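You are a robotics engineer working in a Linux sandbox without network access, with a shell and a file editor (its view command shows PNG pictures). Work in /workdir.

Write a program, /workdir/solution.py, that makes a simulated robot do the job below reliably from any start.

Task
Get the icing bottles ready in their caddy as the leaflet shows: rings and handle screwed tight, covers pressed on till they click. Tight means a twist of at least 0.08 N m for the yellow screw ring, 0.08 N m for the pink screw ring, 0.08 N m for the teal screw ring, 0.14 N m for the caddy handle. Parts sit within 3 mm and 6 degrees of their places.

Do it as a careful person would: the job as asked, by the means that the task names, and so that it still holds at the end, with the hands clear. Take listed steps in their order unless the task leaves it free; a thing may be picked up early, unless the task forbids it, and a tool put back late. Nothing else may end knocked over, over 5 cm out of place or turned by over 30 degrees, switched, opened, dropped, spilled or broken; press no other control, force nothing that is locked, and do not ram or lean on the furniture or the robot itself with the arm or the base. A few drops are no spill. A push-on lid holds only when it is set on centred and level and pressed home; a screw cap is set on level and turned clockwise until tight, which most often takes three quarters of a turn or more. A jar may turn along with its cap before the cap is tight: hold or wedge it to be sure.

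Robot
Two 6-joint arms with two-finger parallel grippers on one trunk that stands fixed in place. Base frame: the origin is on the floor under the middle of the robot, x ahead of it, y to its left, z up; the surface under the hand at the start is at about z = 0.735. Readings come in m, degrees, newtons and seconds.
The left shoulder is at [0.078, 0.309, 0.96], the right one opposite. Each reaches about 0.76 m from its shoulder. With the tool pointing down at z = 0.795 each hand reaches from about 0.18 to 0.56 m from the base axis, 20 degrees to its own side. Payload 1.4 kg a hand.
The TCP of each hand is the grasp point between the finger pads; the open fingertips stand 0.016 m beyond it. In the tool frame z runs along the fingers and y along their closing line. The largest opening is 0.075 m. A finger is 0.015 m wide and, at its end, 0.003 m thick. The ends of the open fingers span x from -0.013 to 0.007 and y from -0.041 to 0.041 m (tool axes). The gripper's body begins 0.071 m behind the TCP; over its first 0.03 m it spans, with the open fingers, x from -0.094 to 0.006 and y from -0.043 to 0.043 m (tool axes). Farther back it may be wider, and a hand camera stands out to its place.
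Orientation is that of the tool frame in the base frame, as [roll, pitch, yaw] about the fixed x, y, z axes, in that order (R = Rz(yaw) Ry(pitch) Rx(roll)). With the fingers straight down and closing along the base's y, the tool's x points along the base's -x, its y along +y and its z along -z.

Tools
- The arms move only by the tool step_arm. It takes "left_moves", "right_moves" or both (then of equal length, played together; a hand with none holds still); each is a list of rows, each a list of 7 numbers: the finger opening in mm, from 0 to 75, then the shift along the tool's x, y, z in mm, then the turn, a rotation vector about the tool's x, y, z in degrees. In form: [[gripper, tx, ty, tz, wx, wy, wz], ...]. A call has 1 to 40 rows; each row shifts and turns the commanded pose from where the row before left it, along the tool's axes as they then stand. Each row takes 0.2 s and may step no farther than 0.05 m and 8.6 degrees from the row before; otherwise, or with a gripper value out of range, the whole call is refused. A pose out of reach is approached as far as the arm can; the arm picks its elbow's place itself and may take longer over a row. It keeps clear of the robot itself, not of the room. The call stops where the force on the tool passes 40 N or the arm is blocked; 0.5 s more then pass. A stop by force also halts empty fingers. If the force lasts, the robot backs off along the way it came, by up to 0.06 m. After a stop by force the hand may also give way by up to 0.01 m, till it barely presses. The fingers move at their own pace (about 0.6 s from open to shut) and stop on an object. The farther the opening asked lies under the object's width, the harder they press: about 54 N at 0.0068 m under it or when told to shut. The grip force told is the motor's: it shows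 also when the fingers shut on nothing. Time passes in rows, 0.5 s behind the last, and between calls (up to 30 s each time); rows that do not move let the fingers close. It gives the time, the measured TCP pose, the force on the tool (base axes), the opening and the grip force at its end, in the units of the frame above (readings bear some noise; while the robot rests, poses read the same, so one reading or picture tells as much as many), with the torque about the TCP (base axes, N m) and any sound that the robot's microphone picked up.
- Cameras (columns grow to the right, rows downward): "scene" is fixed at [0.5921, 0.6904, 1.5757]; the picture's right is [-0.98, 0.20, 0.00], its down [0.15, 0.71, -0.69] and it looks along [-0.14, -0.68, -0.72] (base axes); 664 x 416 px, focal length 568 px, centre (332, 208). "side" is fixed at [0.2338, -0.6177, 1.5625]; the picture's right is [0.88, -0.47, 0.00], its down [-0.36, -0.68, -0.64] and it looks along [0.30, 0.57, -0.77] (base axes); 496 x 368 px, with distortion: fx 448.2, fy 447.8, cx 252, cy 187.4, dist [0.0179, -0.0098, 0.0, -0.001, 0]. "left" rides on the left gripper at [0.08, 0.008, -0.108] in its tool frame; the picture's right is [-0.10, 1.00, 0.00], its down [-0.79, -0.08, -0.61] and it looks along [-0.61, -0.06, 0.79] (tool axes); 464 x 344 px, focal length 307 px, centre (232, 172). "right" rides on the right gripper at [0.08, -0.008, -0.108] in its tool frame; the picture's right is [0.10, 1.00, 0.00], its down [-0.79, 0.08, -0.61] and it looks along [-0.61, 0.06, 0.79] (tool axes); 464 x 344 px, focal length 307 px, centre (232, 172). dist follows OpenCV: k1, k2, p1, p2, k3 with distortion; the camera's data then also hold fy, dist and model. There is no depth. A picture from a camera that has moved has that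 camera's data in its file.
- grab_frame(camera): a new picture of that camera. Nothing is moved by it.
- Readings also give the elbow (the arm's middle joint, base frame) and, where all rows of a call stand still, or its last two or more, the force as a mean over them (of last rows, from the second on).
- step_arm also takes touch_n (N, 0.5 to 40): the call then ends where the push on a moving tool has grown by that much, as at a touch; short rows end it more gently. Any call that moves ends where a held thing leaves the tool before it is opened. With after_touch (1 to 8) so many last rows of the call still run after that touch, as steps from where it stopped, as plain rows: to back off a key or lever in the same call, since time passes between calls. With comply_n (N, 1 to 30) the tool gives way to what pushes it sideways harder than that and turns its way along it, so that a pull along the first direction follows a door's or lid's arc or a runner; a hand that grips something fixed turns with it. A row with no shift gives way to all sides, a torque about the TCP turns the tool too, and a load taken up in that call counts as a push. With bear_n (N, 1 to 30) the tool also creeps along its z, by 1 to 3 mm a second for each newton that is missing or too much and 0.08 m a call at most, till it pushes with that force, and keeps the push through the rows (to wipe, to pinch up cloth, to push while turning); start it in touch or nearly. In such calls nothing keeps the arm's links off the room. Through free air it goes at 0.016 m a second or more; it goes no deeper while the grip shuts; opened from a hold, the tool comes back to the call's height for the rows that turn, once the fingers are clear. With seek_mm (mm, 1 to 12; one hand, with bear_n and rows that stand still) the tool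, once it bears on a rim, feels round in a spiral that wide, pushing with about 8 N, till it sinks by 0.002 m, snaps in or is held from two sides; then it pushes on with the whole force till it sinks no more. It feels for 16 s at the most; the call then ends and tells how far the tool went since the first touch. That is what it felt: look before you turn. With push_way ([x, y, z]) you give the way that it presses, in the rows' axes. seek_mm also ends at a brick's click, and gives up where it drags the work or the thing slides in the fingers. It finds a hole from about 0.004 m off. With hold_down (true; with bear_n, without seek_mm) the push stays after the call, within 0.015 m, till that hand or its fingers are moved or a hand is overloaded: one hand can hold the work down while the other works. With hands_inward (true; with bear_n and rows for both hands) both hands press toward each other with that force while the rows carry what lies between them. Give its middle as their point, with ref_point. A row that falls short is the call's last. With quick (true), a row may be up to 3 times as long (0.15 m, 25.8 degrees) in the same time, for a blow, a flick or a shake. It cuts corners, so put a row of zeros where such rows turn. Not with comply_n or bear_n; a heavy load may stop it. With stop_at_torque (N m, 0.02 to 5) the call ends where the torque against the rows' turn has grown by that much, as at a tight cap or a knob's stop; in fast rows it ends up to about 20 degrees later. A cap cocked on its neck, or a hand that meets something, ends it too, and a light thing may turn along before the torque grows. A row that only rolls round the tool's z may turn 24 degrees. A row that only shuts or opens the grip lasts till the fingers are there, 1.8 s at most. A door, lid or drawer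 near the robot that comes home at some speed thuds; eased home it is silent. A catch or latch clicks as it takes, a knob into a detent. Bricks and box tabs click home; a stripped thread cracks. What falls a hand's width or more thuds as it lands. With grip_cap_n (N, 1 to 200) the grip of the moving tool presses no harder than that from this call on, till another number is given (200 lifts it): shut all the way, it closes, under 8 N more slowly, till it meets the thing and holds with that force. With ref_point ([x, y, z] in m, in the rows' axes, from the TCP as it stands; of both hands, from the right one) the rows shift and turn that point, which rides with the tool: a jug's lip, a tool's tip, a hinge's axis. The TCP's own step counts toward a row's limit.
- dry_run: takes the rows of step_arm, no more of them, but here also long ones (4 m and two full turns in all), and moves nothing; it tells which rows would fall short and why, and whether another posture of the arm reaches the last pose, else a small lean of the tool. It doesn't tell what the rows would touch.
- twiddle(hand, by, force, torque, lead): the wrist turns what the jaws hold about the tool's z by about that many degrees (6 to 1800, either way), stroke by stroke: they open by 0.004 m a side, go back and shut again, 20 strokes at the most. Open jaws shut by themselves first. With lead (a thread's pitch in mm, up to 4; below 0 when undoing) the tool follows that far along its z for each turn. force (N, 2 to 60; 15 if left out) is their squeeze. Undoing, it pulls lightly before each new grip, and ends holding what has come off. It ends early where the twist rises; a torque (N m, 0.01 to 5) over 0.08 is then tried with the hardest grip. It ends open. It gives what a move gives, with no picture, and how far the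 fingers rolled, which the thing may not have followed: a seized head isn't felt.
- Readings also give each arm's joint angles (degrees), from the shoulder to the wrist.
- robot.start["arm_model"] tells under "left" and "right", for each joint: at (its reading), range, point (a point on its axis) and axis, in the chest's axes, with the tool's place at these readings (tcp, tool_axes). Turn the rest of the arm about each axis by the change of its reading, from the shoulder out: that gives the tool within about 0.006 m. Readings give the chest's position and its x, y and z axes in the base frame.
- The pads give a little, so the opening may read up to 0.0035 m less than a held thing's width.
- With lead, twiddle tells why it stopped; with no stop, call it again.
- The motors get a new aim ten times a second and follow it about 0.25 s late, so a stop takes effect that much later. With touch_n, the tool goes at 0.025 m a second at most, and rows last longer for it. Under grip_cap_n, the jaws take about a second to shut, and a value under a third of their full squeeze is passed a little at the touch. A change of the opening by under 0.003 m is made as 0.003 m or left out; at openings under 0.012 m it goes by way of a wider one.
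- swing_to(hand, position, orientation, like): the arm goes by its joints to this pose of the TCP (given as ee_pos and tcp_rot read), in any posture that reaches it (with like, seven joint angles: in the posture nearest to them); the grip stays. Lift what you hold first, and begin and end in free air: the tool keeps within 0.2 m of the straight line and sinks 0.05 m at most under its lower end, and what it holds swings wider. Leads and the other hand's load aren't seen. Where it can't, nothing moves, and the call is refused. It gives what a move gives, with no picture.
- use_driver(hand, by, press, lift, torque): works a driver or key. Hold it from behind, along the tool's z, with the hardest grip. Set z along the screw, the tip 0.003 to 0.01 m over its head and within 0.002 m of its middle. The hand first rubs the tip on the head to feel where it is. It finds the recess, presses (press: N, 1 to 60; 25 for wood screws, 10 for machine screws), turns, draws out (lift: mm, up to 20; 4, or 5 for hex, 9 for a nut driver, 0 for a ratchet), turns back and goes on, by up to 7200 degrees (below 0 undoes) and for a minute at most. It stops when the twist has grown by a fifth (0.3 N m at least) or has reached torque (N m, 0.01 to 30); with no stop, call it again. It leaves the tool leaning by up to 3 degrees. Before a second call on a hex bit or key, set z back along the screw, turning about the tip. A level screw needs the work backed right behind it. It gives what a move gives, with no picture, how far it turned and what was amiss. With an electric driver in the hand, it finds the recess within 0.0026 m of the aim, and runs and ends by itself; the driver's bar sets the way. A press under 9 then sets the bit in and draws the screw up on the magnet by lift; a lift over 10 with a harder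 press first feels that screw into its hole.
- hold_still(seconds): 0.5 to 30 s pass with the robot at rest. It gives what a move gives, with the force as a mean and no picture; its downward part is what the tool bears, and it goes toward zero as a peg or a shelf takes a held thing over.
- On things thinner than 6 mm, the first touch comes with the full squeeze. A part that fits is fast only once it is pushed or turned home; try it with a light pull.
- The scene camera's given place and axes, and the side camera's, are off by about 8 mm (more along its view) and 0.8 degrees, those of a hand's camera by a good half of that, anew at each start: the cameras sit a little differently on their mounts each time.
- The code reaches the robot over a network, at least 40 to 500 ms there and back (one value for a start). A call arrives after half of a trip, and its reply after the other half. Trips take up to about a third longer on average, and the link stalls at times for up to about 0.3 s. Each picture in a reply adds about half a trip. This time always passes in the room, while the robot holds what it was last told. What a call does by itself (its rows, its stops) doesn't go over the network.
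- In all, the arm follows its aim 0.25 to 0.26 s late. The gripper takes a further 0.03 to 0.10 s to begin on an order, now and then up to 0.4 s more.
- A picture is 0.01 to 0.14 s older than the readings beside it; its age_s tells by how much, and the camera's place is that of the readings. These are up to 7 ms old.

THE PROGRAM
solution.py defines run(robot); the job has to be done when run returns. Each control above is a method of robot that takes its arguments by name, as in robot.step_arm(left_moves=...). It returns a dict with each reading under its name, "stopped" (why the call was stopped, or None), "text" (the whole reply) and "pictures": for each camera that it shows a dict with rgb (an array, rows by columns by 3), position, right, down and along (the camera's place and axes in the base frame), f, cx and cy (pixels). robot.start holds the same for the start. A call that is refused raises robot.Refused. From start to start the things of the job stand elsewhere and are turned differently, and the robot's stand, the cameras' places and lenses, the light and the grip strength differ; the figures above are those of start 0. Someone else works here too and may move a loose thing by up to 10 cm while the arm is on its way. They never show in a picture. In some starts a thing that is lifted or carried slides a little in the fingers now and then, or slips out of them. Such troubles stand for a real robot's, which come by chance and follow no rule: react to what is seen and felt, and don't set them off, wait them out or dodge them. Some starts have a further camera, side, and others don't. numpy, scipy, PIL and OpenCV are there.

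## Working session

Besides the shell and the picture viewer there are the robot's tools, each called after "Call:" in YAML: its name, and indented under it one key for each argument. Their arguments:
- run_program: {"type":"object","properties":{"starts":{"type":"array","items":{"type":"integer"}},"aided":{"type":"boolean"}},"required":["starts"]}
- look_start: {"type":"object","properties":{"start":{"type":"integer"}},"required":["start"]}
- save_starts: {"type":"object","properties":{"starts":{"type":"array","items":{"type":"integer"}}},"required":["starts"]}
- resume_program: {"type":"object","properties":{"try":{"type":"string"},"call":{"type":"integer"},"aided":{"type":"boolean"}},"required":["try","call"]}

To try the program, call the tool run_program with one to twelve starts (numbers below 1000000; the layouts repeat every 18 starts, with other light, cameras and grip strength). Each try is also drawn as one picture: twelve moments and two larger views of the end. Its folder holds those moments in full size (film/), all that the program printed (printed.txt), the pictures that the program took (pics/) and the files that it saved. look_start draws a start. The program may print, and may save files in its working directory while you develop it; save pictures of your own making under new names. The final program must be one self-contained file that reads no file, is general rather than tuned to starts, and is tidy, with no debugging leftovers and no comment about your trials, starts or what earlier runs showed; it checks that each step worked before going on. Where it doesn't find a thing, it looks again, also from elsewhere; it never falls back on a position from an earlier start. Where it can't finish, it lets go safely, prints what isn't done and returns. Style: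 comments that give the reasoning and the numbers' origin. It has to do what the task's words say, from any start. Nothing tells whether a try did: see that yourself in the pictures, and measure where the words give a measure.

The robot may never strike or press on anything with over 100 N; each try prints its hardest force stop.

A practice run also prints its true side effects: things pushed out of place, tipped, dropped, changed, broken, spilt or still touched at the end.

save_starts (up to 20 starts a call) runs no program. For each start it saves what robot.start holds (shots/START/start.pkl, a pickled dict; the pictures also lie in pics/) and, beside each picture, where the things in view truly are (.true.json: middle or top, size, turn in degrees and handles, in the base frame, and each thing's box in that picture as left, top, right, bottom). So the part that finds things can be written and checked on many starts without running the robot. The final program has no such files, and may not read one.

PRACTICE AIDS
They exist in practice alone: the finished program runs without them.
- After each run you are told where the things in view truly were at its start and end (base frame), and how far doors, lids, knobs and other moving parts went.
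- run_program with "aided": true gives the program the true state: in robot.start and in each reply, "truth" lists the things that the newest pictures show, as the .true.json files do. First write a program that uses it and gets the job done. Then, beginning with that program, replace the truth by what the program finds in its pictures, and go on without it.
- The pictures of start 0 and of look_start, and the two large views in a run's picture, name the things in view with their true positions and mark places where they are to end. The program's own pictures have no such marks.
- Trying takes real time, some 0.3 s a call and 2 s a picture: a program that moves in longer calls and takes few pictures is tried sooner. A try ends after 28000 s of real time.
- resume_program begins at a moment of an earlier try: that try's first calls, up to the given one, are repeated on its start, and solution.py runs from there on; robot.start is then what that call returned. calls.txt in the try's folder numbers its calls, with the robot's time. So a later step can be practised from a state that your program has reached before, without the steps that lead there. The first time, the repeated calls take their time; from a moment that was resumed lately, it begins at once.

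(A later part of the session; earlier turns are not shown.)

```bash
cd /workdir && cat src/c_arm.py src/d_room.py
```

```text
# ---------------------------------------------------------------- the hand

FULL_OPENING = 75 * MM
# The point between the pads (mm, tool axes) that is put on a part's axis: well inside the pads for a bottle, and
# 7 to 9 mm above the lowest corner of the fingers for things that are taken close over the table. Toward the end of
# the arm's reach less and less of the fingertips has to do.
DEEP, SHALLOW, TIP, EDGE, BRINK = (-4, 0, 2), (0.5, 0, 9), (2, 0, 13), (3, 0, 15), (4.2, 0, 18.6)
PADS = np.multiply(SHALLOW, MM)
# A finger's outline as (x, thickness, z) in the tool's axes, mm, measured in the hand cameras' pictures.
FINGER_EDGE = [(-56.2, 2.7, -40), (-39.4, 1.55, -22), (-18, 0.1, 1.9), (-4.85, 0, 15.9), (6, 0, 16), (6, 2.8, 16),
               (6.1, 7.55, -11), (6.3, 23.25, -49)]
FINGER_TIP = [(x, t, z) for xs, thick, z in (((-5, 6), 2.8, 16), ((-29.5, 6), 7.6, -11)) for x in xs for t in (0, thick)]
FINGER_ROOT = ([(x, t, -10) for x in (-29, 6.3) for t in (-0.3, 7.9)] + [(6.3, 23.5, -49), (-66, 2, -49)]
               + [(x, t, -72) for x in (-94, 6.3) for t in (-0.3, 23.5)])
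PALM = Piece([(x, y, z) for x in (-94, 7) for y in (-48, 48) for z in (-61, -100)], None)


def hand_shape(opening):
    """The hand as pictures show it, in the tool's frame."""
    shape = [PALM]
    for s in (1, -1):
        edge, tip, root = ((np.array(points) + (0, opening / MM / 2, 0)) * (1, s, 1)
                           for points in (FINGER_EDGE[::s], FINGER_TIP, FINGER_ROOT))
        shape += [Piece(edge, "dark", line=True), Piece(tip, "dark"), Piece(root, None)]
    return shape


def camera_mount(side):
    """The hand camera's pose in the tool's frame, as the task gives it."""
    along = unit([-0.6093, 0.0595 * side, 0.7907])
    right = unit(np.cross(along, UP))
    T = shift(0.08, -0.008 * side, -0.108)
    T[:3, :3] = np.column_stack([right, np.cross(along, right), along])
    return T


# For keeping clear of things the hand is a set of balls (x, y, z, radius). A finger is filled row by row:
# (z, x of its back edge, thickness). The palm, wrist and camera are drawn a few mm larger than they are.
FINGER_BALLS = MM * np.array([
    (x, thick / 2, z, thick / 2)
    for z, back, thick in ((14.6, -5, 2.8), (9, -11.5, 4), (2, -18, 5.2), (-5, -24, 6.4), (-12, -30, 8), (-22, -39, 12),
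                           (-35, -51, 17.5), (-49, -68, 23))
    for x in np.linspace(6 - thick / 2, back + thick / 2, math.ceil((6 - back - thick) / max(8.2, 1.2 * thick)) + 1)])
BODY_BALLS = MM * np.array(
    [(x, y, -81, 23) for x in (-74, -44, -14) for y in (-28, 0, 28)]
    + [(x, y, z, 12) for x in (-84, -4) for y in (-38, 38) for z in (-71, -90)]
    + [(-44, 0, z, 36) for z in (-120, -155, -190)]
    + [(x, 0, -120, 14) for x in (10, 35, 60)] + [(87, y, -117, 14) for y in (-7, 7)])


def finger_balls(opening):
    return np.vstack([(FINGER_BALLS + (0, opening / 2, 0, 0)) * (1, s, 1, 1) for s in (1, -1)])


def carried(T, balls):
    """Where a pose takes a set of balls."""
    points = apply(T, balls[:, :3])
    return np.concatenate([points, np.broadcast_to(balls[:, 3:], points.shape[:-1] + (1,))], -1)


def arm_balls(chain, q):
    """Balls that cover the arm from the elbow to the palm."""
    frames = chain.links(q)
    forearm = np.array([(x, 0, 0.06, 0.045) for x in (0.02, 0.08, 0.135, 0.19, 0.245)])
    wrist = np.array([(0, 0, -0.04, 0.04), (0, 0, -0.074, 0.04)])
    return np.concatenate([carried(frames[2], forearm), carried(frames[3], wrist), carried(frames[6], BODY_BALLS)], -2)


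# ---------------------------------------------------------------- moving one arm

# Friction lets each joint rest anywhere within a band about its command, and a moving joint trails at the band's edge.
# The band's middle and half width, from commands set against readings: a constant part, and a part per N m of load.
BAND_MIDDLE = np.radians([(0, -0.16, -0.12, -0.05, 0, 0), (0, -0.014, 0, 0.16, 0, 0)])
BAND = np.radians([(0.45, 0.51, 1.12, 1.13, 1.05, 0.84), (0, 0.128, 0, 0.29, 0, 0)])
# N m per radian of lag, from the forces read at known lags.
STIFFNESS = np.array([80.0, 80, 80, 10, 10, 10])
# Behind the motor, whose angle is read, each link has some play and sags under its weight (rad per N m).
PLAY = np.radians([0.185, 0.08, 0.015, 0.04, 0.135, 0.08])
SAG = np.radians([0, 0.066, 0.083, 0.344, 0.14, 0])
# Each link's frame, weight (N) and centre, estimated for an arm of this size; only their product with SAG matters.
LINK_WEIGHTS = ((1, 13.7, (0, 0, 0.13)), (2, 9.8, (0.12, 0, 0.05)), (3, 4.4, (0, 0, -0.05)), (4, 3.9, (0, 0, -0.01)),
                (5, 5.9, (-0.005, 0, -0.08)))
# A little under the 0.05 m and 8.6 degrees that a row may have.
ROW_SHIFT, ROW_TURN = 45 * MM, 8.2 * DEG


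def weight_torques(chain, q):
    """The torque that the links' weight puts on each joint."""
    frames, twists = chain.links(q), chain.twists(q)
    torque = np.zeros(6)
    for k, weight, centre in LINK_WEIGHTS:
        torque[:k + 1] += (twists.T @ np.r_[-UP, np.cross(apply(frames[k], centre), -UP)])[:k + 1] * weight
    return torque


def stretch(chain, q):
    """How far the wrist is from the arm's upright axis, in units of 0.33 m."""
    return norm((chain.links(q)[3] - chain.base)[..., :2, 3]) / 0.33


def paced(chain, path, speed=1.0):
    """One posture a row along a path, starting gently and ending slowly so that no joint coasts past its aim."""
    frames = chain.links(path)
    steps = step_of(inv(frames[6][:-1]) @ frames[6][1:])
    joint_steps = np.abs(np.diff(path, axis=0)) / (10 * DEG)
    # A stretched arm has more inertia and swings on after a stop, so its big joints go slower.
    big = np.maximum(norm(np.diff(frames[3][:, :3, 3], axis=0)) / ROW_SHIFT, joint_steps[:, :PITCH].max(1) / 1.5)
    rows = np.max([norm(steps[:, :3]) / ROW_SHIFT, norm(steps[:, 3:]) / ROW_TURN, joint_steps.max(1),
                   big * stretch(chain, path[1:]) ** 2 * min(1, 1.5 * speed)], 0)
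    run = np.r_[0, np.cumsum(rows + 1e-9)]
    for n in range(1, 400):
        k = np.arange(n)
        strides = np.minimum(0.9 * speed, np.minimum(0.3 * 2.0 ** np.minimum(k, 9), 0.04 * 2.3 ** np.minimum(k[::-1], 9)))
        if strides.sum() >= run[-1]:
            break
    at = np.cumsum(strides) / strides.sum() * run[-1]
    return np.column_stack([np.interp(at, run, joint) for joint in path.T])


class Arm:
    """One arm, steered joint by joint. q and T are the posture and the tool's pose as they truly are, not as read.

    command is the pose that the robot was last told, and sure whether that is known exactly. load is the held part,
    and by_tips tells that it was taken with the very ends of the fingers.
    goal is the posture last set out for, and bad_goals are those at which the present step has gone wrong.
    """

    def __init__(self, robot, hand, side):
        self.robot, self.hand, self.side = robot, hand, side
        self.chain, self.plain = TrueChain(side), Chain(side)
        # The task puts the hand cameras off by a good half of 8 mm (more along the view) and 0.8 degrees.
        self.camera, self.gain = Frame(camera_mount(side), mm=(3, 3, 6), deg=0.4), np.ones(3)
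        self.play, self.more_lag = np.zeros(6), np.zeros((2, 6))
        self.opening, self.load, self.load_width, self.sure, self.stopped = FULL_OPENING, None, 0.0, False, False
        self.by_tips, self.partner, self.goal, self.bad_goals = False, None, None, []
        self.take_in(robot.start, np.eye(4))
        self.command = self.plain.fk(self.read)

    def take_in(self, reply, fix, reversal=None):
        """Note a reply. fix: what pictures added to the pose. reversal: reading and play where each joint turned back."""
        self.reply, self.width = reply, reply[self.hand + "_width"]
        T = shift(*reply[self.hand + "_ee_pos"])
        T[:3, :3] = Rotation.from_euler("xyz", reply[self.hand + "_tcp_rot"], degrees=True).as_matrix()
        self.read = self.plain.ik(T)
        if reversal is not None:
            self.play = np.clip(reversal[1] - (self.read - reversal[0]), -PLAY, PLAY)
        self.q = self.read + self.play + SAG * weight_torques(self.plain, self.read)
        self.tool = Frame(np.eye(4), Posture(self.chain, self.q), hand_shape(self.width), mm=1.0, deg=0.15)
        self.tool.local = fix
        if self.load:
            self.load.parent.parent = self.tool

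    @property
    def T(self):
        return self.tool.T

    @property
    def in_hand(self):
        """The held part's pose in the tool's frame."""
        return self.load.parent.local @ self.load.local

    def send(self, goals, **options):
        """Command tool poses, one a row. Rows are relative and the robot rounds them, so their rounded sum is kept."""
        rows = []
        for goal in goals:
            step = step_of(inv(self.command) @ goal)
            for left in range(max(1, math.ceil(max(norm(step[:3]) / 0.049, norm(step[3:]) / (8.5 * DEG)))), 0, -1):
                step = step_of(inv(self.command) @ goal) / left
                row = np.r_[(step[:3] / MM).round(1), (step[3:] / DEG).round(2)]
                rows.append([self.opening / MM] + row.tolist())
                self.command = self.command @ nudge(row * np.repeat([MM, DEG], 3))
        for first in range(0, len(rows), 40):
            try:
                reply = self.robot.step_arm(**{self.hand + "_moves": rows[first:first + 40]}, **options)
            except self.robot.Refused as refusal:
                self.stopped = True
                self.finish(self.robot.hold_still(seconds=0.5), None)
                raise Trouble(f"a move was refused: {refusal}")
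            self.stopped = bool(reply["stopped"]) or "out of reach" in reply["text"]
            if self.stopped:
                break
        return reply

    def finish(self, reply, reversal):
        """Note the reply that ended a move."""
        self.take_in(reply, self.tool.local, reversal)
        if self.stopped:
            # A stop moves the commands of both hands to about where they are.
            self.partner.take_in(reply, self.partner.tool.local)
            for arm in (self, self.partner):
                arm.command, arm.sure = arm.plain.fk(arm.read), False

    def drive(self, postures, bear=0.0, learn=False, **options):
        """Go through postures, one a row, each joint commanded ahead by its lag. Returns whether nothing stopped it.

        bear is a downward force (N), for all rows or for each. With learn, what each joint ends short by is added to its lag.
        """
        if not self.sure:
            self.pin_command()
        q, read, play, way = self.q, self.read, self.play, np.zeros(6)
        reversal, commands = np.array([read, play]), []
        point = apply(inv(self.T), self.load.middle) if self.load else PADS
        lifts = (self.load.weight if self.load else 0) - np.broadcast_to(bear, len(postures))
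        for goal, lift in zip(postures, lifts):
            # Starting or reversing a joint costs more error than a thirtieth of a degree gains.
            asked = ((goal - q) * way > 0) | (np.abs(goal - q) > 0.03 * DEG)
            new_way = np.where(asked, np.sign(goal - q), way)
            reversal = np.where(new_way != way, [read, play], reversal)
            way, q, play = new_way, np.where(asked, goal, q), np.where(asked, -PLAY * new_way, play)
            torque = weight_torques(self.plain, q)
            read = q - SAG * torque - play
            middle = read + BAND_MIDDLE[0] + BAND_MIDDLE[1] * torque
            middle += lift * self.plain.jacobian(q, apply(self.plain.fk(q), point))[Z] / STIFFNESS
            lag = way * (BAND[0] + BAND[1] * np.abs(torque)) + ((way < 0) * self.more_lag[0] + (way > 0) * self.more_lag[1])
            commands.append(middle + lag)
        # Left at the edge of its band a joint slips on by fits, so the command ends well inside it.
        commands = np.clip(commands + [middle + 0.3 * lag] * 2, LOW + DEG, HIGH - DEG)
        commands[:, ELBOW] = np.maximum(commands[:, ELBOW], FORE_BEND + 3 * DEG)
        self.finish(self.send(self.plain.fk(commands), **options), reversal)
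        if learn and not self.stopped:
            self.more_lag += np.clip(read - self.read, -0.6 * DEG, 0.6 * DEG) * np.array([way < 0, way > 0])
        return not self.stopped

    def pin_command(self):
        """Command the present posture absolutely, after which the commanded pose is known exactly."""
        T = self.plain.fk(self.read)
        orientation = Rotation.from_matrix(T[:3, :3]).as_euler("xyz", degrees=True)
        try:
            reply = self.robot.swing_to(hand=self.hand, position=T[:3, 3].tolist(), orientation=orientation.tolist(),
                                        like=np.degrees(np.insert(self.read, 2, 0)).tolist())
        except self.robot.Refused:
            return
        self.command, self.sure, self.stopped = T, True, bool(reply["stopped"])
        self.finish(reply, (self.read, self.play))

    def aversion(self, q):
        """A cost for postures that are like one in which the present step has gone wrong."""
        return sum(2.0 * (np.abs(q - bad).max(-1) < 15 * DEG) for bad in self.bad_goals)

    def joints_for(self, T):
        return self.chain.ik(T @ inv(self.tool.local))

    def go(self, poses, speed, **options):
        """Take the tool straight from pose to pose, or as far as the arm reaches."""
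        path = [self.T]
        for T in np.reshape(poses, (-1, 4, 4)):
            step = step_of(inv(path[-1]) @ T)
            n = math.ceil(max(norm(step[:3]) / (10 * MM), norm(step[3:]) / (3 * DEG), 1))
            path += [path[-1] @ nudge(step * k / n) for k in range(1, n + 1)]
        path = self.joints_for(np.array(path))
        path = path[np.cumsum(np.isnan(path).any(1)) == 0]
        return len(path) > 1 and self.drive(paced(self.chain, path, speed), **options)

    def press(self, force):
        """Bear down on what is between the pads, gradually, and ease off again."""
        ramp_up = np.linspace(0, force, 2 + math.ceil(force / 4))[1:]
        forces = np.r_[ramp_up, force, force, ramp_up[::-1], 0]
        return self.drive([self.q] * len(forces), forces)

    def plan_drop(self, goal, point):
        """The turn of each joint that takes a point on the tool to where the goal has it, by shoulder and wrist alone."""
        joints, q = [SHOULDER, PITCH, SWING, ROLL], self.q.copy()
        for _ in range(3):
            T = self.chain.fk(q) @ self.tool.local
            miss = np.r_[apply(goal, point) - apply(T, point), step_of(goal @ inv(T))[5]]
            q[joints] += np.linalg.solve(self.chain.jacobian(q, apply(T, point))[np.ix_([0, 1, 2, 5], joints)], miss)
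        return q - self.q

    def line_up(self, goal, point, tolerance):
        """Set the wrist so that lowering the shoulder alone will take a point on the tool to its goal.

        The big joints move in jumps worth some millimetres. The wrist's land within 0.1 degree after a short run-up.
        """
        way = np.zeros(6)
        for _ in range(6):
            change = self.plan_drop(goal, point) * (np.arange(6) >= PITCH)
            lever = norm(self.chain.jacobian(self.q, apply(self.T, point))[:2].T)
            change *= np.abs(change) * np.maximum(lever, 0.04) > tolerance
            if not change.any():
                return True
            way = np.where(way == 0, np.sign(change), way)
            back = np.where(change == 0, 0, way * np.minimum(way * change - DEG, 0))
            run_up = [back / 2, back, back] * bool(back.any())
            ease = [back + (change - back) * k for k in (0.04, 0.4, 0.75, 0.92, 1)]
            if not self.drive(self.q + np.array(run_up + ease), learn=True):
                break
        return False

    def drop(self, goal, point, **options):
        """Lower the shoulder alone until the point is level with its goal."""
        change = self.plan_drop(goal, point) * (np.arange(6) == SHOULDER)
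        return self.drive(paced(self.chain, self.q + np.array([0 * change, change]), 0.1), **options)

    def settle(self):
        """Wait until the arm has stopped swinging."""
        for _ in range(4):
            before = self.T
            self.take_in(self.robot.hold_still(seconds=0.5), self.tool.local, (self.read, self.play))
            if norm((self.T - before)[:3, 3]) < 0.5 * MM:
                break

    def set_fingers(self, opening, **options):
        self.opening = opening
        self.finish(self.send([self.command] * 3, **options), (self.read, self.play))

    def snap(self):
        """A new picture from this hand's camera."""
        data = self.robot.grab_frame(camera=self.hand)["pictures"][self.hand]
        return Picture(data, Rider(self.camera, self.tool), [self.tool], self.gain)


# ---------------------------------------------------------------- keeping clear of things

# Gaps over this make no difference to any choice, so they aren't worked out.
FAR = 0.05
# The robot itself refuses to bring its arms nearer to each other than about 55 mm between these balls.
ARM_GAP = 0.075


def gap_to_posts(balls, posts):
    """The least gap, up to FAR, between each set of balls and the posts.

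    A post is a prism on the table over a line with a margin round it: (x0, y0, x1, y1, margin, z of its top).
    """
    x, y, z, radius = balls.reshape(-1, 4).T
    gap = np.full(len(x), FAR)
    for x0, y0, x1, y1, margin, top in posts:
        ex, ey = x1 - x0, y1 - y0
        span = margin + radius + FAR
        near = np.nonzero((z - radius < top + FAR) & (np.abs(x - x0 - ex / 2) < span + abs(ex) / 2)
                          & (np.abs(y - y0 - ey / 2) < span + abs(ey) / 2))[0]
        dx, dy, above = x[near] - x0, y[near] - y0, z[near] - top
        t = np.clip((dx * ex + dy * ey) / (ex * ex + ey * ey + 1e-12), 0, 1)
        beside = np.hypot(dx - t * ex, dy - t * ey) - margin
        distance = np.where((beside > 0) & (above > 0), np.hypot(beside, above), np.maximum(beside, above))
        gap[near] = np.minimum(gap[near], distance - radius[near])
    return gap.reshape(balls.shape[:-1]).min(-1)


def height(balls):
    """How high each set of balls is over the table."""
    return (balls[..., Z] - balls[..., 3]).min(-1) - TABLE_Z


def gap_between(balls, fixed):
    """The least gap between each set of balls and the fixed ones."""
    gap = np.full(balls.shape[:-2], np.inf)
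    for ball in fixed:
        gap = np.minimum(gap, (norm(balls[..., :3] - ball[:3]) - balls[..., 3]).min(-1) - ball[3])
    return gap


def bulk_of(arm, q=None):
    """Balls that cover an arm with its fingers and its load, as it stands or in given postures."""
    q = arm.q if q is None else q
    held = [carried(arm.in_hand, arm.load.balls)] if arm.load else []
    hand = np.vstack([finger_balls(max(arm.width, arm.opening))] + held)
    return np.concatenate([arm_balls(arm.chain, q), carried(arm.chain.fk(q), hand)], -2)


def between(a, b):
    """Postures from one to another, 2 degrees apart at most."""
    return np.linspace(a, b, math.ceil(np.abs(b - a).max() / (2 * DEG)) + 2)


def raised(chain, q, level):
    """The postures that lift the tool straight up to a level, drawn in toward the shoulder where reach runs out."""
    T, path = chain.fk(q), [q]
    need = min(chain.joint_room(q), 3 * DEG) - DEG
    inward = unit((chain.base - T)[:3, 3] * (1, 1, 0)) * np.arange(0, 0.03, 0.001)[:, None]
    count = math.ceil((level - T[Z, 3]) / 0.01)
    for rise in [(level - T[Z, 3]) / max(count, 1)] * count:
        options = shift(inward[:, X], inward[:, Y], rise) @ T
        postures = chain.ik(options)
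        good = np.nonzero(chain.joint_room(postures) >= need)[0]
        if not len(good):
            break
        T = options[good[0]]
        path.append(postures[good[0]])


# The robot's own stand: the slab that carries the arms, the post behind its middle, and the two shoulders.
STAND = [(0.07, -0.36, 0.07, 0.36, 0.1, 0.89), (0, -0.05, 0, 0.05, 0.1, 2.0), (0.07, 0.3, 0.07, 0.3, 0.055, 1.02),
         (0.07, -0.3, 0.07, -0.3, 0.055, 1.02)]
# Until the table has been looked over: anything up to 0.145 m tall may stand on it, the leaflets begin 0.7 m ahead,
# and there are taller things off to the right.
UNSEEN = [(0.5, -1, 0.5, 1, 0.4, 0.88), (0.95, -1, 0.95, 1, 0.25, 1.1), (0.2, -0.68, 0.6, -0.68, 0.2, 0.94)]


class Room:
    """The arms and what stands round them.

    parts begins with the caddy; moved lists those that were put aside. fixtures and doubts are posts for other things
    and for where a lost part may stand. free_table maps the distance to the nearest cell that isn't bare table. margin
    is the gap kept on the way from place to place: wide at first, while the arms may be off by a few centimetres.
    """

    def __init__(self, robot):
        self.arms = [Arm(robot, "left", -1), Arm(robot, "right", 1)]
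        for arm, partner in zip(self.arms, self.arms[::-1]):
            arm.partner = partner
        self.parts, self.fixtures, self.free_table, self.margin = [], None, None, 45 * MM
        self.doubts, self.moved = [], []

    @property
    def bodies(self):
        return self.parts + [arm.tool for arm in self.arms]

    def posts(self, but=()):
        """Everything to keep clear of, except what is held and the given parts."""
        if self.fixtures is None:
            return STAND + UNSEEN
        but = list(but) + [arm.load for arm in self.arms]
        # The heights of things well beyond the parts aren't known, so the arms keep out of there.
        places = np.array([part.middle for part in self.parts])
        far, right = max(0.7, places[:, X].max() + 0.035) + 0.25, min(-0.5, places[:, Y].min() - 0.14) - 0.2
        walls = [(far, -1, far, 1, 0.25, 1.1), (0.2, right, 0.6, right, 0.2, 0.94)]
        parts = [post for part in self.parts if part not in but for post in part.posts]
        return STAND + walls + self.fixtures + self.doubts + parts

    def clearance(self, arm, q):
        balls = bulk_of(arm, q)
        return np.minimum(gap_to_posts(balls, self.posts()), height(balls))

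    def home(self, arm):
        """A posture out of the other arm's way, high over the table's corner."""
        return arm.plain.ik(shift(0.27, -0.42 * arm.side, 1.02) @ leaning(-0.5 * arm.side, 0))

    def ways(self, arm, goal):
        """Ways up, across and down to a posture, shortest first: those that cross level, and those that slope or bend."""
        ends = np.array([arm.q, goal])
        heights = arm.chain.fk(ends)[:, Z, 3]
        up, down = (raised(arm.chain, q, heights.min() + 0.4) for q in ends)

        def legs(i, j, bend):
            a, b = up[:i + 1], down[:j + 1]
            via = (1 - bend) * (a[-1] + b[-1]) / 2 + bend * self.home(arm)
            return a, np.vstack([between(a[-1], via), between(via, b[-1])[1:]]), b[::-1]

        rises = np.ceil((heights.min() - heights) / 0.01 + np.arange(0, 40, 2)[:, None]).clip(0).astype(int)
        others = sorted(product(range(0, len(up), 4), range(0, len(down), 4), (0, 0.35, 0.7)),
                        key=lambda way: np.dot(way, (1, 1, 40)))
        return (legs(i, j, 0) for i, j in rises), (legs(*way) for way in others)

    def route(self, arm, goal, shy=False):
        """The legs of the shortest clear way to a posture. With shy, it also keeps off the other arm as that stands.

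        Posts have no overhangs, so the way up from a clear pose is clear.
        """
        if np.isnan(goal).any():
            raise Trouble(f"the {arm.hand} arm doesn't reach there")
        routes, arm.goal = [(-1, None)], goal
        least = min(ARM_GAP, self.apart(arm, arm.q)) - 8 * MM
        for ways in self.ways(arm, goal):
            for legs in ways:
                gap = self.clearance(arm, legs[1]).min()
                if gap > routes[-1][0] and (not shy or self.apart(arm, np.vstack(legs)) > least):
                    routes.append((gap, [leg for leg in legs if len(leg) > 1]))
                    if gap >= self.margin:
                        return routes[-1][1]
            if routes[-1][0] > 0.6 * self.margin:
                break
        if routes[-1][0] < 0.3 * self.margin:
            raise Trouble(f"no clear way for the {arm.hand} arm")
        return next(legs for gap, legs in routes if gap >= routes[-1][0] - 2 * MM)

    def apart(self, arm, postures):
        """The least gap to the other arm in these postures."""
        return gap_between(bulk_of(arm, postures), bulk_of(arm.partner)).min()

    def make_way(self, arm, postures):
        """Send the other arm home if it is in the way of these postures."""
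        if self.apart(arm, postures) < ARM_GAP:
            self.follow(arm.partner, self.route(arm.partner, self.home(arm.partner)))

    def travel(self, arm, goal):
        legs = self.route(arm, goal)
        self.make_way(arm, np.vstack(legs))
        self.follow(arm, legs)

    def follow(self, arm, legs):
        """Go along a route. What was learnt about the arm's errors where it stood doesn't hold elsewhere."""
        arm.more_lag[:], arm.tool.local = 0, np.eye(4)
        for leg in legs:
            if not arm.drive(paced(arm.chain, leg, 0.6 if arm.load else 1)):
                raise Trouble(f"the {arm.hand} arm was stopped on its way: {arm.reply['stopped']}")
        if stretch(arm.chain, arm.q) > 1.25:
            arm.settle()

    def views(self, arm, target, row, distances):
        """Clear postures in which a point shows at a row of the hand's picture, with the camera's place in each."""
        heading, zenith, distance = grid(np.arange(0, 360, 10) * DEG, np.arange(-10, 86, 6) * DEG, distances)
        ray = arm.camera.local[:3, :3] @ unit([0, (row - 172) / 307, 1])
        T = leaning(heading, zenith - math.atan2(-ray[X], ray[Z]))
        eyes = target - apply(T, ray) * distance[:, None]
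        T[:, :3, 3] = eyes - apply(T, arm.camera.local[:3, 3])
        q = arm.chain.ik(T)
        good = arm.chain.joint_room(q) > 5 * DEG
        good[good] = self.clearance(arm, q[good]) > self.margin
        return q[good], eyes[good]
```

```bash
cd /workdir && sed -n 1,260p src/i_work.py
```

```text
# ---------------------------------------------------------------- looking at the work

class Lost(Trouble):
    """A part isn't where it was believed to be."""

    def __init__(self, part):
        super().__init__(f"the {part.name} is not where it was")
        self.part = part


# An outline that is in its right place is mostly borne out by 0.25 to 0.7; on the bare table by under 0.1.
BORNE_OUT, REFUTED = 0.17, 0.09


def examine(room, pictures, parts, reaches=(12, 8, 5, 3, 2)):
    """Fit parts to pictures. Returns for each how well its outline is borne out, 0 to 1; 0.2 if it is out of sight."""
    pairs = [(pic, part) for part in parts for pic in pictures]
    support = fit(pairs, room.bodies, reaches)
    say_fit(room, pairs, support)
    points = np.reshape([(s.sum(), len(s)) for s in support], (len(parts), -1, 2)).sum(1)
    return dict(zip(parts, (points[:, 0] + 2) / (points[:, 1] + 10)))


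def loosen(arm):
    """Let fits slide and swivel the held part between the pads, from where it is now."""
    arm.load.parent.expect((2.5, 0.3, 2.5), (0.7, 2.5, 0.7))


def find_in_hand(room, arm, pictures, setting=()):
    """Find how the held part sits between the pads, after fitting the hand and the parts of the setting round it.

    It may have slid by more than the edges on it are apart, so its fit is started from several poses.
    """
    part, grip, bodies = arm.load, arm.load.parent, room.bodies
    if arm.width < arm.load_width - 5 * MM:
        raise Lost(part)
    if setting:
        arm.tool.sigma[:3] = 1.5 * MM
        fit([(pic, body) for body in (arm.tool, *setting) for pic in pictures], bodies, (12, 8, 5, 3, 2))
    lever = norm(apply(part.local, part.balls[:, :3])).max() + 0.02
    across, along, swivel = np.eye(6)[[0, 2, 4]] * np.array([[MM], [MM], [MM / lever]])
    steps = [k * way for way in (across, along, swivel) for k in (-8, -4, 4, 8)] + [0 * swivel, -12 * swivel, 12 * swivel]
    for scale in (1, 2.5):
        start, tries = grip.local, []
        with held_fast(pic.frame.parent for pic in pictures):
            for step in steps:
                grip.local = start @ nudge(scale * step)
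                support = np.concatenate(fit([(pic, part) for pic in pictures], bodies, (8, 5, 3, 2)))
                # Chance edges bear an outline out by about 0.12. Slips are rare, but of any size.
                tries.append(((support - 0.12).sum() - 2 * np.log1p((grip.offset() / grip.sigma) ** 2 / 4).sum(), grip.local))
        grip.local = max(tries, key=lambda entry: entry[0])[1]
        if (np.abs(grip.offset()) > 1.5 * grip.sigma).any():
            loosen(arm)
        support = examine(room, pictures, [part, arm.tool, *setting], (3, 2))
        if support[part] > BORNE_OUT:
            break
    say('  in hand', step_of(inv(shift(*PADS)) @ grip.local) / U6, 'width %.1f' % (arm.width / MM), '%.2f' % support[part])
    return support


def clear_route(room, arm, q):
    """The legs of a way to a posture that keeps clear of the other arm, or None."""
    if np.abs(q - arm.q).max() < 2 * DEG:
        return []
    try:
        return room.route(arm, q, shy=True)
    except Trouble:
        return None


def lookouts(room, arm, seat, points, postures, count):
    """One or two postures in which the other hand's camera sees both sides of a part, at some points on its axis.

    They keep clear of the arm in the given postures, and look across the line of sight of its camera and of each other.
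    """
    other, target = arm.partner, points.mean(0)
    other.opening = FULL_OPENING
    q, eyes = room.views(other, target, 120, np.arange(0.18, 0.56, 0.03))
    moves = 0.4 * np.abs(q - other.q).max(1) + 0.7
    seen = apply(inv(other.T @ other.camera.local), target)
    if other.width > 0.07 and (np.abs(seen[:2] * 307 - np.array([0, -45]) * seen[Z]) < 45 * seen[Z]).all():
        q, eyes, moves = np.vstack([q, other.q]), np.vstack([eyes, apply(other.T, other.camera.local[:3, 3])]), np.r_[moves, 0]
    distance, way = norm(eyes - target), unit(eyes - target)
    sides = points[:, None, None] + np.array([-1, 1])[:, None, None] * unit(np.cross(way, UP)) * seat.part.spans[0, 2]
    hiders = [part for part in room.parts[1:] if part not in [seat.part] + seat.stack] + [arm.tool]
    shown = unhidden(np.broadcast_to(eyes, sides.shape).reshape(-1, 3), sides.reshape(-1, 3), hiders, 2 * MM)
    shown = shown.reshape(-1, len(q))
    line = np.concatenate([target + way[:, None] * np.arange(0.035, 0.2, 0.012)[:, None], np.zeros((len(q), 14, 1))], 2)
    behind_arm = ramp(-gap_between(line, arm_balls(arm.chain, arm.q)), -0.015, 0.005)
    # The hand's own camera doesn't see the handle's foot, so there its direction doesn't matter.
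    own = unit(apply(arm.T, arm.camera.local[:3, 3]) - target) * (seat.part.kind != "handle")
    # The best views are near, across the other camera's, about 25 degrees over level, unhidden and soon reached.
    cost = (distance / 0.1 + 3 * (way @ own) ** 2 + 6 * (way[:, Z] - 0.4) ** 2 + 6 * (1 - shown.mean(0)) + 4 * behind_arm
            + moves + other.aversion(q))
    busy, sectors, best = bulk_of(arm, postures).reshape(-1, 4), np.round(bearing(way) / (10 * DEG)), []
    for sector in np.unique(sectors):
        rows = np.nonzero(sectors == sector)[0]
        rows = rows[np.argsort(cost[rows])][:60]
        best += islice((k for k in rows if gap_between(busy, bulk_of(other, q[k])) > ARM_GAP + 6 * MM), 1)
    choices = [(count * cost[k] + 12 * (count - 1), [k]) for k in best]
    if count > 1:
        choices += [(cost[i] + cost[k] + 0.6 / (math.sin(bearing(way[i]) - bearing(way[k])) ** 2 + 0.01), [i, k])
                    for i, k in combinations(best, 2)]
    barred = set()
    for _, chosen in sorted(choices):
        if barred.isdisjoint(chosen):
            barred.update(k for k in chosen if clear_route(room, other, q[k]) is None)
        if barred.isdisjoint(chosen):
            for k in chosen: say('  watch d %.2f angle %.0f az %.0f elev %.0f shown %.2f arm %.1f cost %.1f' % (distance[k], np.arccos(way[k] @ own) / DEG, bearing(way[k]) / DEG, np.arcsin(way[k, Z]) / DEG, shown[:, k].mean(), behind_arm[k], cost[k]))
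            return q[chosen]
    raise Trouble("the other hand found no place to watch from")


def look_at_seat(room, arm, seat, views):
    """Fit a part that is at or over its seat, and what bears the seat, to pictures from both hands. Returns its support."""
    other, caddy, pictures = arm.partner, room.parts[0], []
    for q in in_order(other, views):
        legs = clear_route(room, other, q)
        if legs:
            room.follow(other, legs)
        if legs is not None:
            pictures.append(other.snap())
    pictures.append(arm.snap())
    caddy.parent.expect((1, 1, 0.2), (0, 0, 0.6))
    setting = [caddy] + seat.stack
    support = find_in_hand(room, arm, pictures, setting) if arm.load else examine(room, pictures, [seat.part] + setting)
    if support[caddy] < REFUTED:
        raise Lost(caddy)
    return support[seat.part]


def borne_by(part, base):
    """Whether a part is the base or sits on it, directly or by way of others."""
    return part is base or isinstance(part, Frame) and borne_by(part.parent, base)


def find_again(room, part):
    """Look for a part near where it last was, then all over the table, in any way that it may rest."""
    last = part.middle
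    riders = [other for other in room.parts if borne_by(other, part)]
    others = [other for other in room.parts if other not in riders and all(other is not arm.load for arm in room.arms)]
    # Until it is found it may stand anywhere within the 10 cm by which things get moved.
    room.doubts = [(*last[:2], *last[:2], 0.1 + part.width / 2, top_of(riders))]
    pictures = []
    for low, high, count in ((last - 0.13, last + 0.13, 4), (last - 0.16, last + 0.16, 4), (*SEARCH_AREA, 14)):
        pictures += look_over(room, cells_in(low, high, 0.03), count, [pic.eye for pic in pictures])
        with held_fast(pic.frame.parent for pic in pictures):
            found = candidates(pictures, part.kind, part.colour, others, range(len(RESTS[part.kind])))
        say('  find', part.name, [('%.2f' % s, p.rest, p.middle / MM) for s, p in found[:3]], tstr(room.arms[0].robot, part))
        # What the map has as a fixture isn't it, and a find far off has to be a clear one.
        found = [(score - 0.15 * ramp(norm(find.middle - last), 0.15, 0.3), find) for score, find in found
                 if part.kind == "brush" or gap_to_posts(np.r_[find.middle[:2], TABLE_Z, 0][None], room.fixtures) > 0]
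        score, find = max(found, key=lambda entry: entry[0], default=(0, None))
        if score > ENOUGH[part.kind]:
            room.doubts, part.fresh, spot = [], True, find.parent.local
            if part.kind == "caddy":
                # With bottles in it the caddy looks much the same after a third of a turn.
                angle = bearing((inv(part.parent.local) @ spot)[:3, X])
                spot = spot @ turn(Z, wrap(angle, 120 * DEG) - angle)
            return part.lay(spot, find.rest)
    raise Trouble(f"the {part.name} was not found again")


# ---------------------------------------------------------------- taking and leaving parts

# The grip (N) for carrying and for setting in. Small round parts creep out of a hard grip, so it is kept light until they
# have to be steered against something. The handle and a fallen bottle are carried level by one end, which takes the hardest.
HARDEST = 50
SQUEEZE = {"bottle": (30, 30), "nozzle": (12, 20), "ring": (12, 25), "cover": (12, 25), "handle": (HARDEST, HARDEST),
           "brush": (12, 25)}


def above(arm, T, distance):
    """The postures from a tool pose straight up."""
    return raised(arm.chain, arm.chain.ik(T), T[Z, 3] + distance)


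def rise(arm, distance):
    """Lift the hand straight up."""
    path = raised(arm.chain, arm.q, arm.T[Z, 3] + distance)
    return len(path) > 1 and arm.drive(paced(arm.chain, path, 0.5))


def top_of(parts):
    return max(post[5] for part in parts for post in part.posts)


def reach_for(room, arm, part, tool, width, stack=()):
    """Bring the open fingers round a part from above, correcting the aim by pictures. Returns the aim in the part's frame."""
    hold = inv(part.T) @ tool
    arm.opening = min(width + 2 * FINGER_GAP, FULL_OPENING)
    clear = top_of([part, *stack]) - TABLE_Z - height(carried(tool, finger_balls(arm.opening)))
    path = above(arm, tool, clear + 0.018)
    room.make_way(arm, path)
    room.travel(arm, path[-1])
    part.shade()
    # The aim is put right while the fingertips are still over the part, and once more when they are beside it.
    for look, level in enumerate((max(clear + 3 * MM, 8 * MM), 8 * MM, None)):
        if part.rest is not None:
            part.parent.expect((2, 2, 0.3), part.parent.sigma[3:] / DEG)
        support = examine(room, [arm.snap()], [part, *stack], (6, 4, 2) if look else (12, 8, 5, 3, 2))[part]
        # What was found only just now, or sits in the caddy, gets the benefit of the doubt.
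        if support < (REFUTED if look or part.rest is None or part.fresh else BORNE_OUT):
            raise Lost(part)
        if level and not arm.go(shift(0, 0, level) @ part.T @ hold, 0.4, learn=True) and arm.stopped:
            raise Trouble(f"the hand was stopped on its way to the {part.name}: {arm.reply['stopped']}")
    part.fresh = False
    # The shoulder now and then sticks or jumps by some millimetres; what it did wrong is allowed for the next time.
    for slack in np.array([3.2, 3.8, 4.5]) * MM:
        arm.line_up(part.T @ hold, PADS, 1.2 * MM)
        arm.drop(shift(0, 0, -MM) @ part.T @ hold, PADS, learn=True)
        miss = apply(part.T @ hold, PADS) - apply(arm.T, PADS)
        say('  at', miss / MM, arm.force)
        if norm(miss[:2]) < slack + MM and abs(miss[Z]) < (8 * MM if part.kind == "bottle" and not part.fallen else slack):
            return hold
    raise Trouble(f"the fingers did not get round the {part.name}")


def grip(arm, width, squeeze):
    """Shut the fingers, and tell whether they met something of this width. The pads give by up to 3.5 mm."""
    arm.set_fingers(0, grip_cap_n=squeeze)
    if squeeze > 24 or abs(arm.width - width + MM) > 2 * MM: say('  grip width %.1f of %.1f force %.1f' % (arm.width / MM, width / MM, arm.reply[arm.hand + '_grip_force']))
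    return abs(arm.width - width + MM) < 3.5 * MM


def pick_up(room, part, plan):
    """Take a part as planned, lift it, and see how it sits between the pads."""
    arm = plan.arm
    say('pick', part.name, arm.hand, 'lean %.0f cost %.1f rest %s' % (np.arccos(-plan.tool[Z, Z]) / DEG, plan.cost, plan.rest))
    hold = reach_for(room, arm, part, plan.tool, plan.width, plan.stack)
    if not grip(arm, plan.width, HARDEST if part.fallen else SQUEEZE[part.kind][0]):
        raise Lost(part)
    # The pads centre the part and square it up; it keeps only its offset in their plane.
    pads = shift(*PADS)
    offset = step_of(inv(arm.T @ pads) @ part.T @ hold @ pads) * (1, 0, 1, 0, 1, 0)
    part.attach(Frame(pads @ nudge(offset), arm.tool), inv(pads) @ plan.in_hand)
    arm.load, arm.load_width, arm.by_tips = part, arm.width, plan.shaky
    loosen(arm)
    rise(arm, 0.05)
    find_in_hand(room, arm, [arm.snap()])


def open_fingers(arm):
    arm.set_fingers(min(FULL_OPENING, arm.width + 2 * FINGER_GAP))


def withdraw(arm, parts):
    """Lift the open fingers clear of the parts."""
    rise(arm, top_of(parts) - arm.T[Z, 3] + 0.035)


def put_down(room, arm, plan):
    """Set the held part on the table as planned, let go, and check that it has stayed there."""
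    part = arm.load
    room.travel(arm, above(arm, plan.tool, 0.018)[-1])
    find_in_hand(room, arm, [arm.snap()])
    goal = plan.then @ inv(arm.in_hand)
    arm.go([shift(0, 0, 6 * MM) @ goal, shift(0, 0, -3 * MM) @ goal], 0.15)
    say('  put down', step_of(part.T @ inv(plan.then))[3:] / DEG, (part.T - plan.then)[:3, 3] / MM, arm.force)
    lies = RESTS[part.kind][plan.rest][0][X, Z] > 0.5
```

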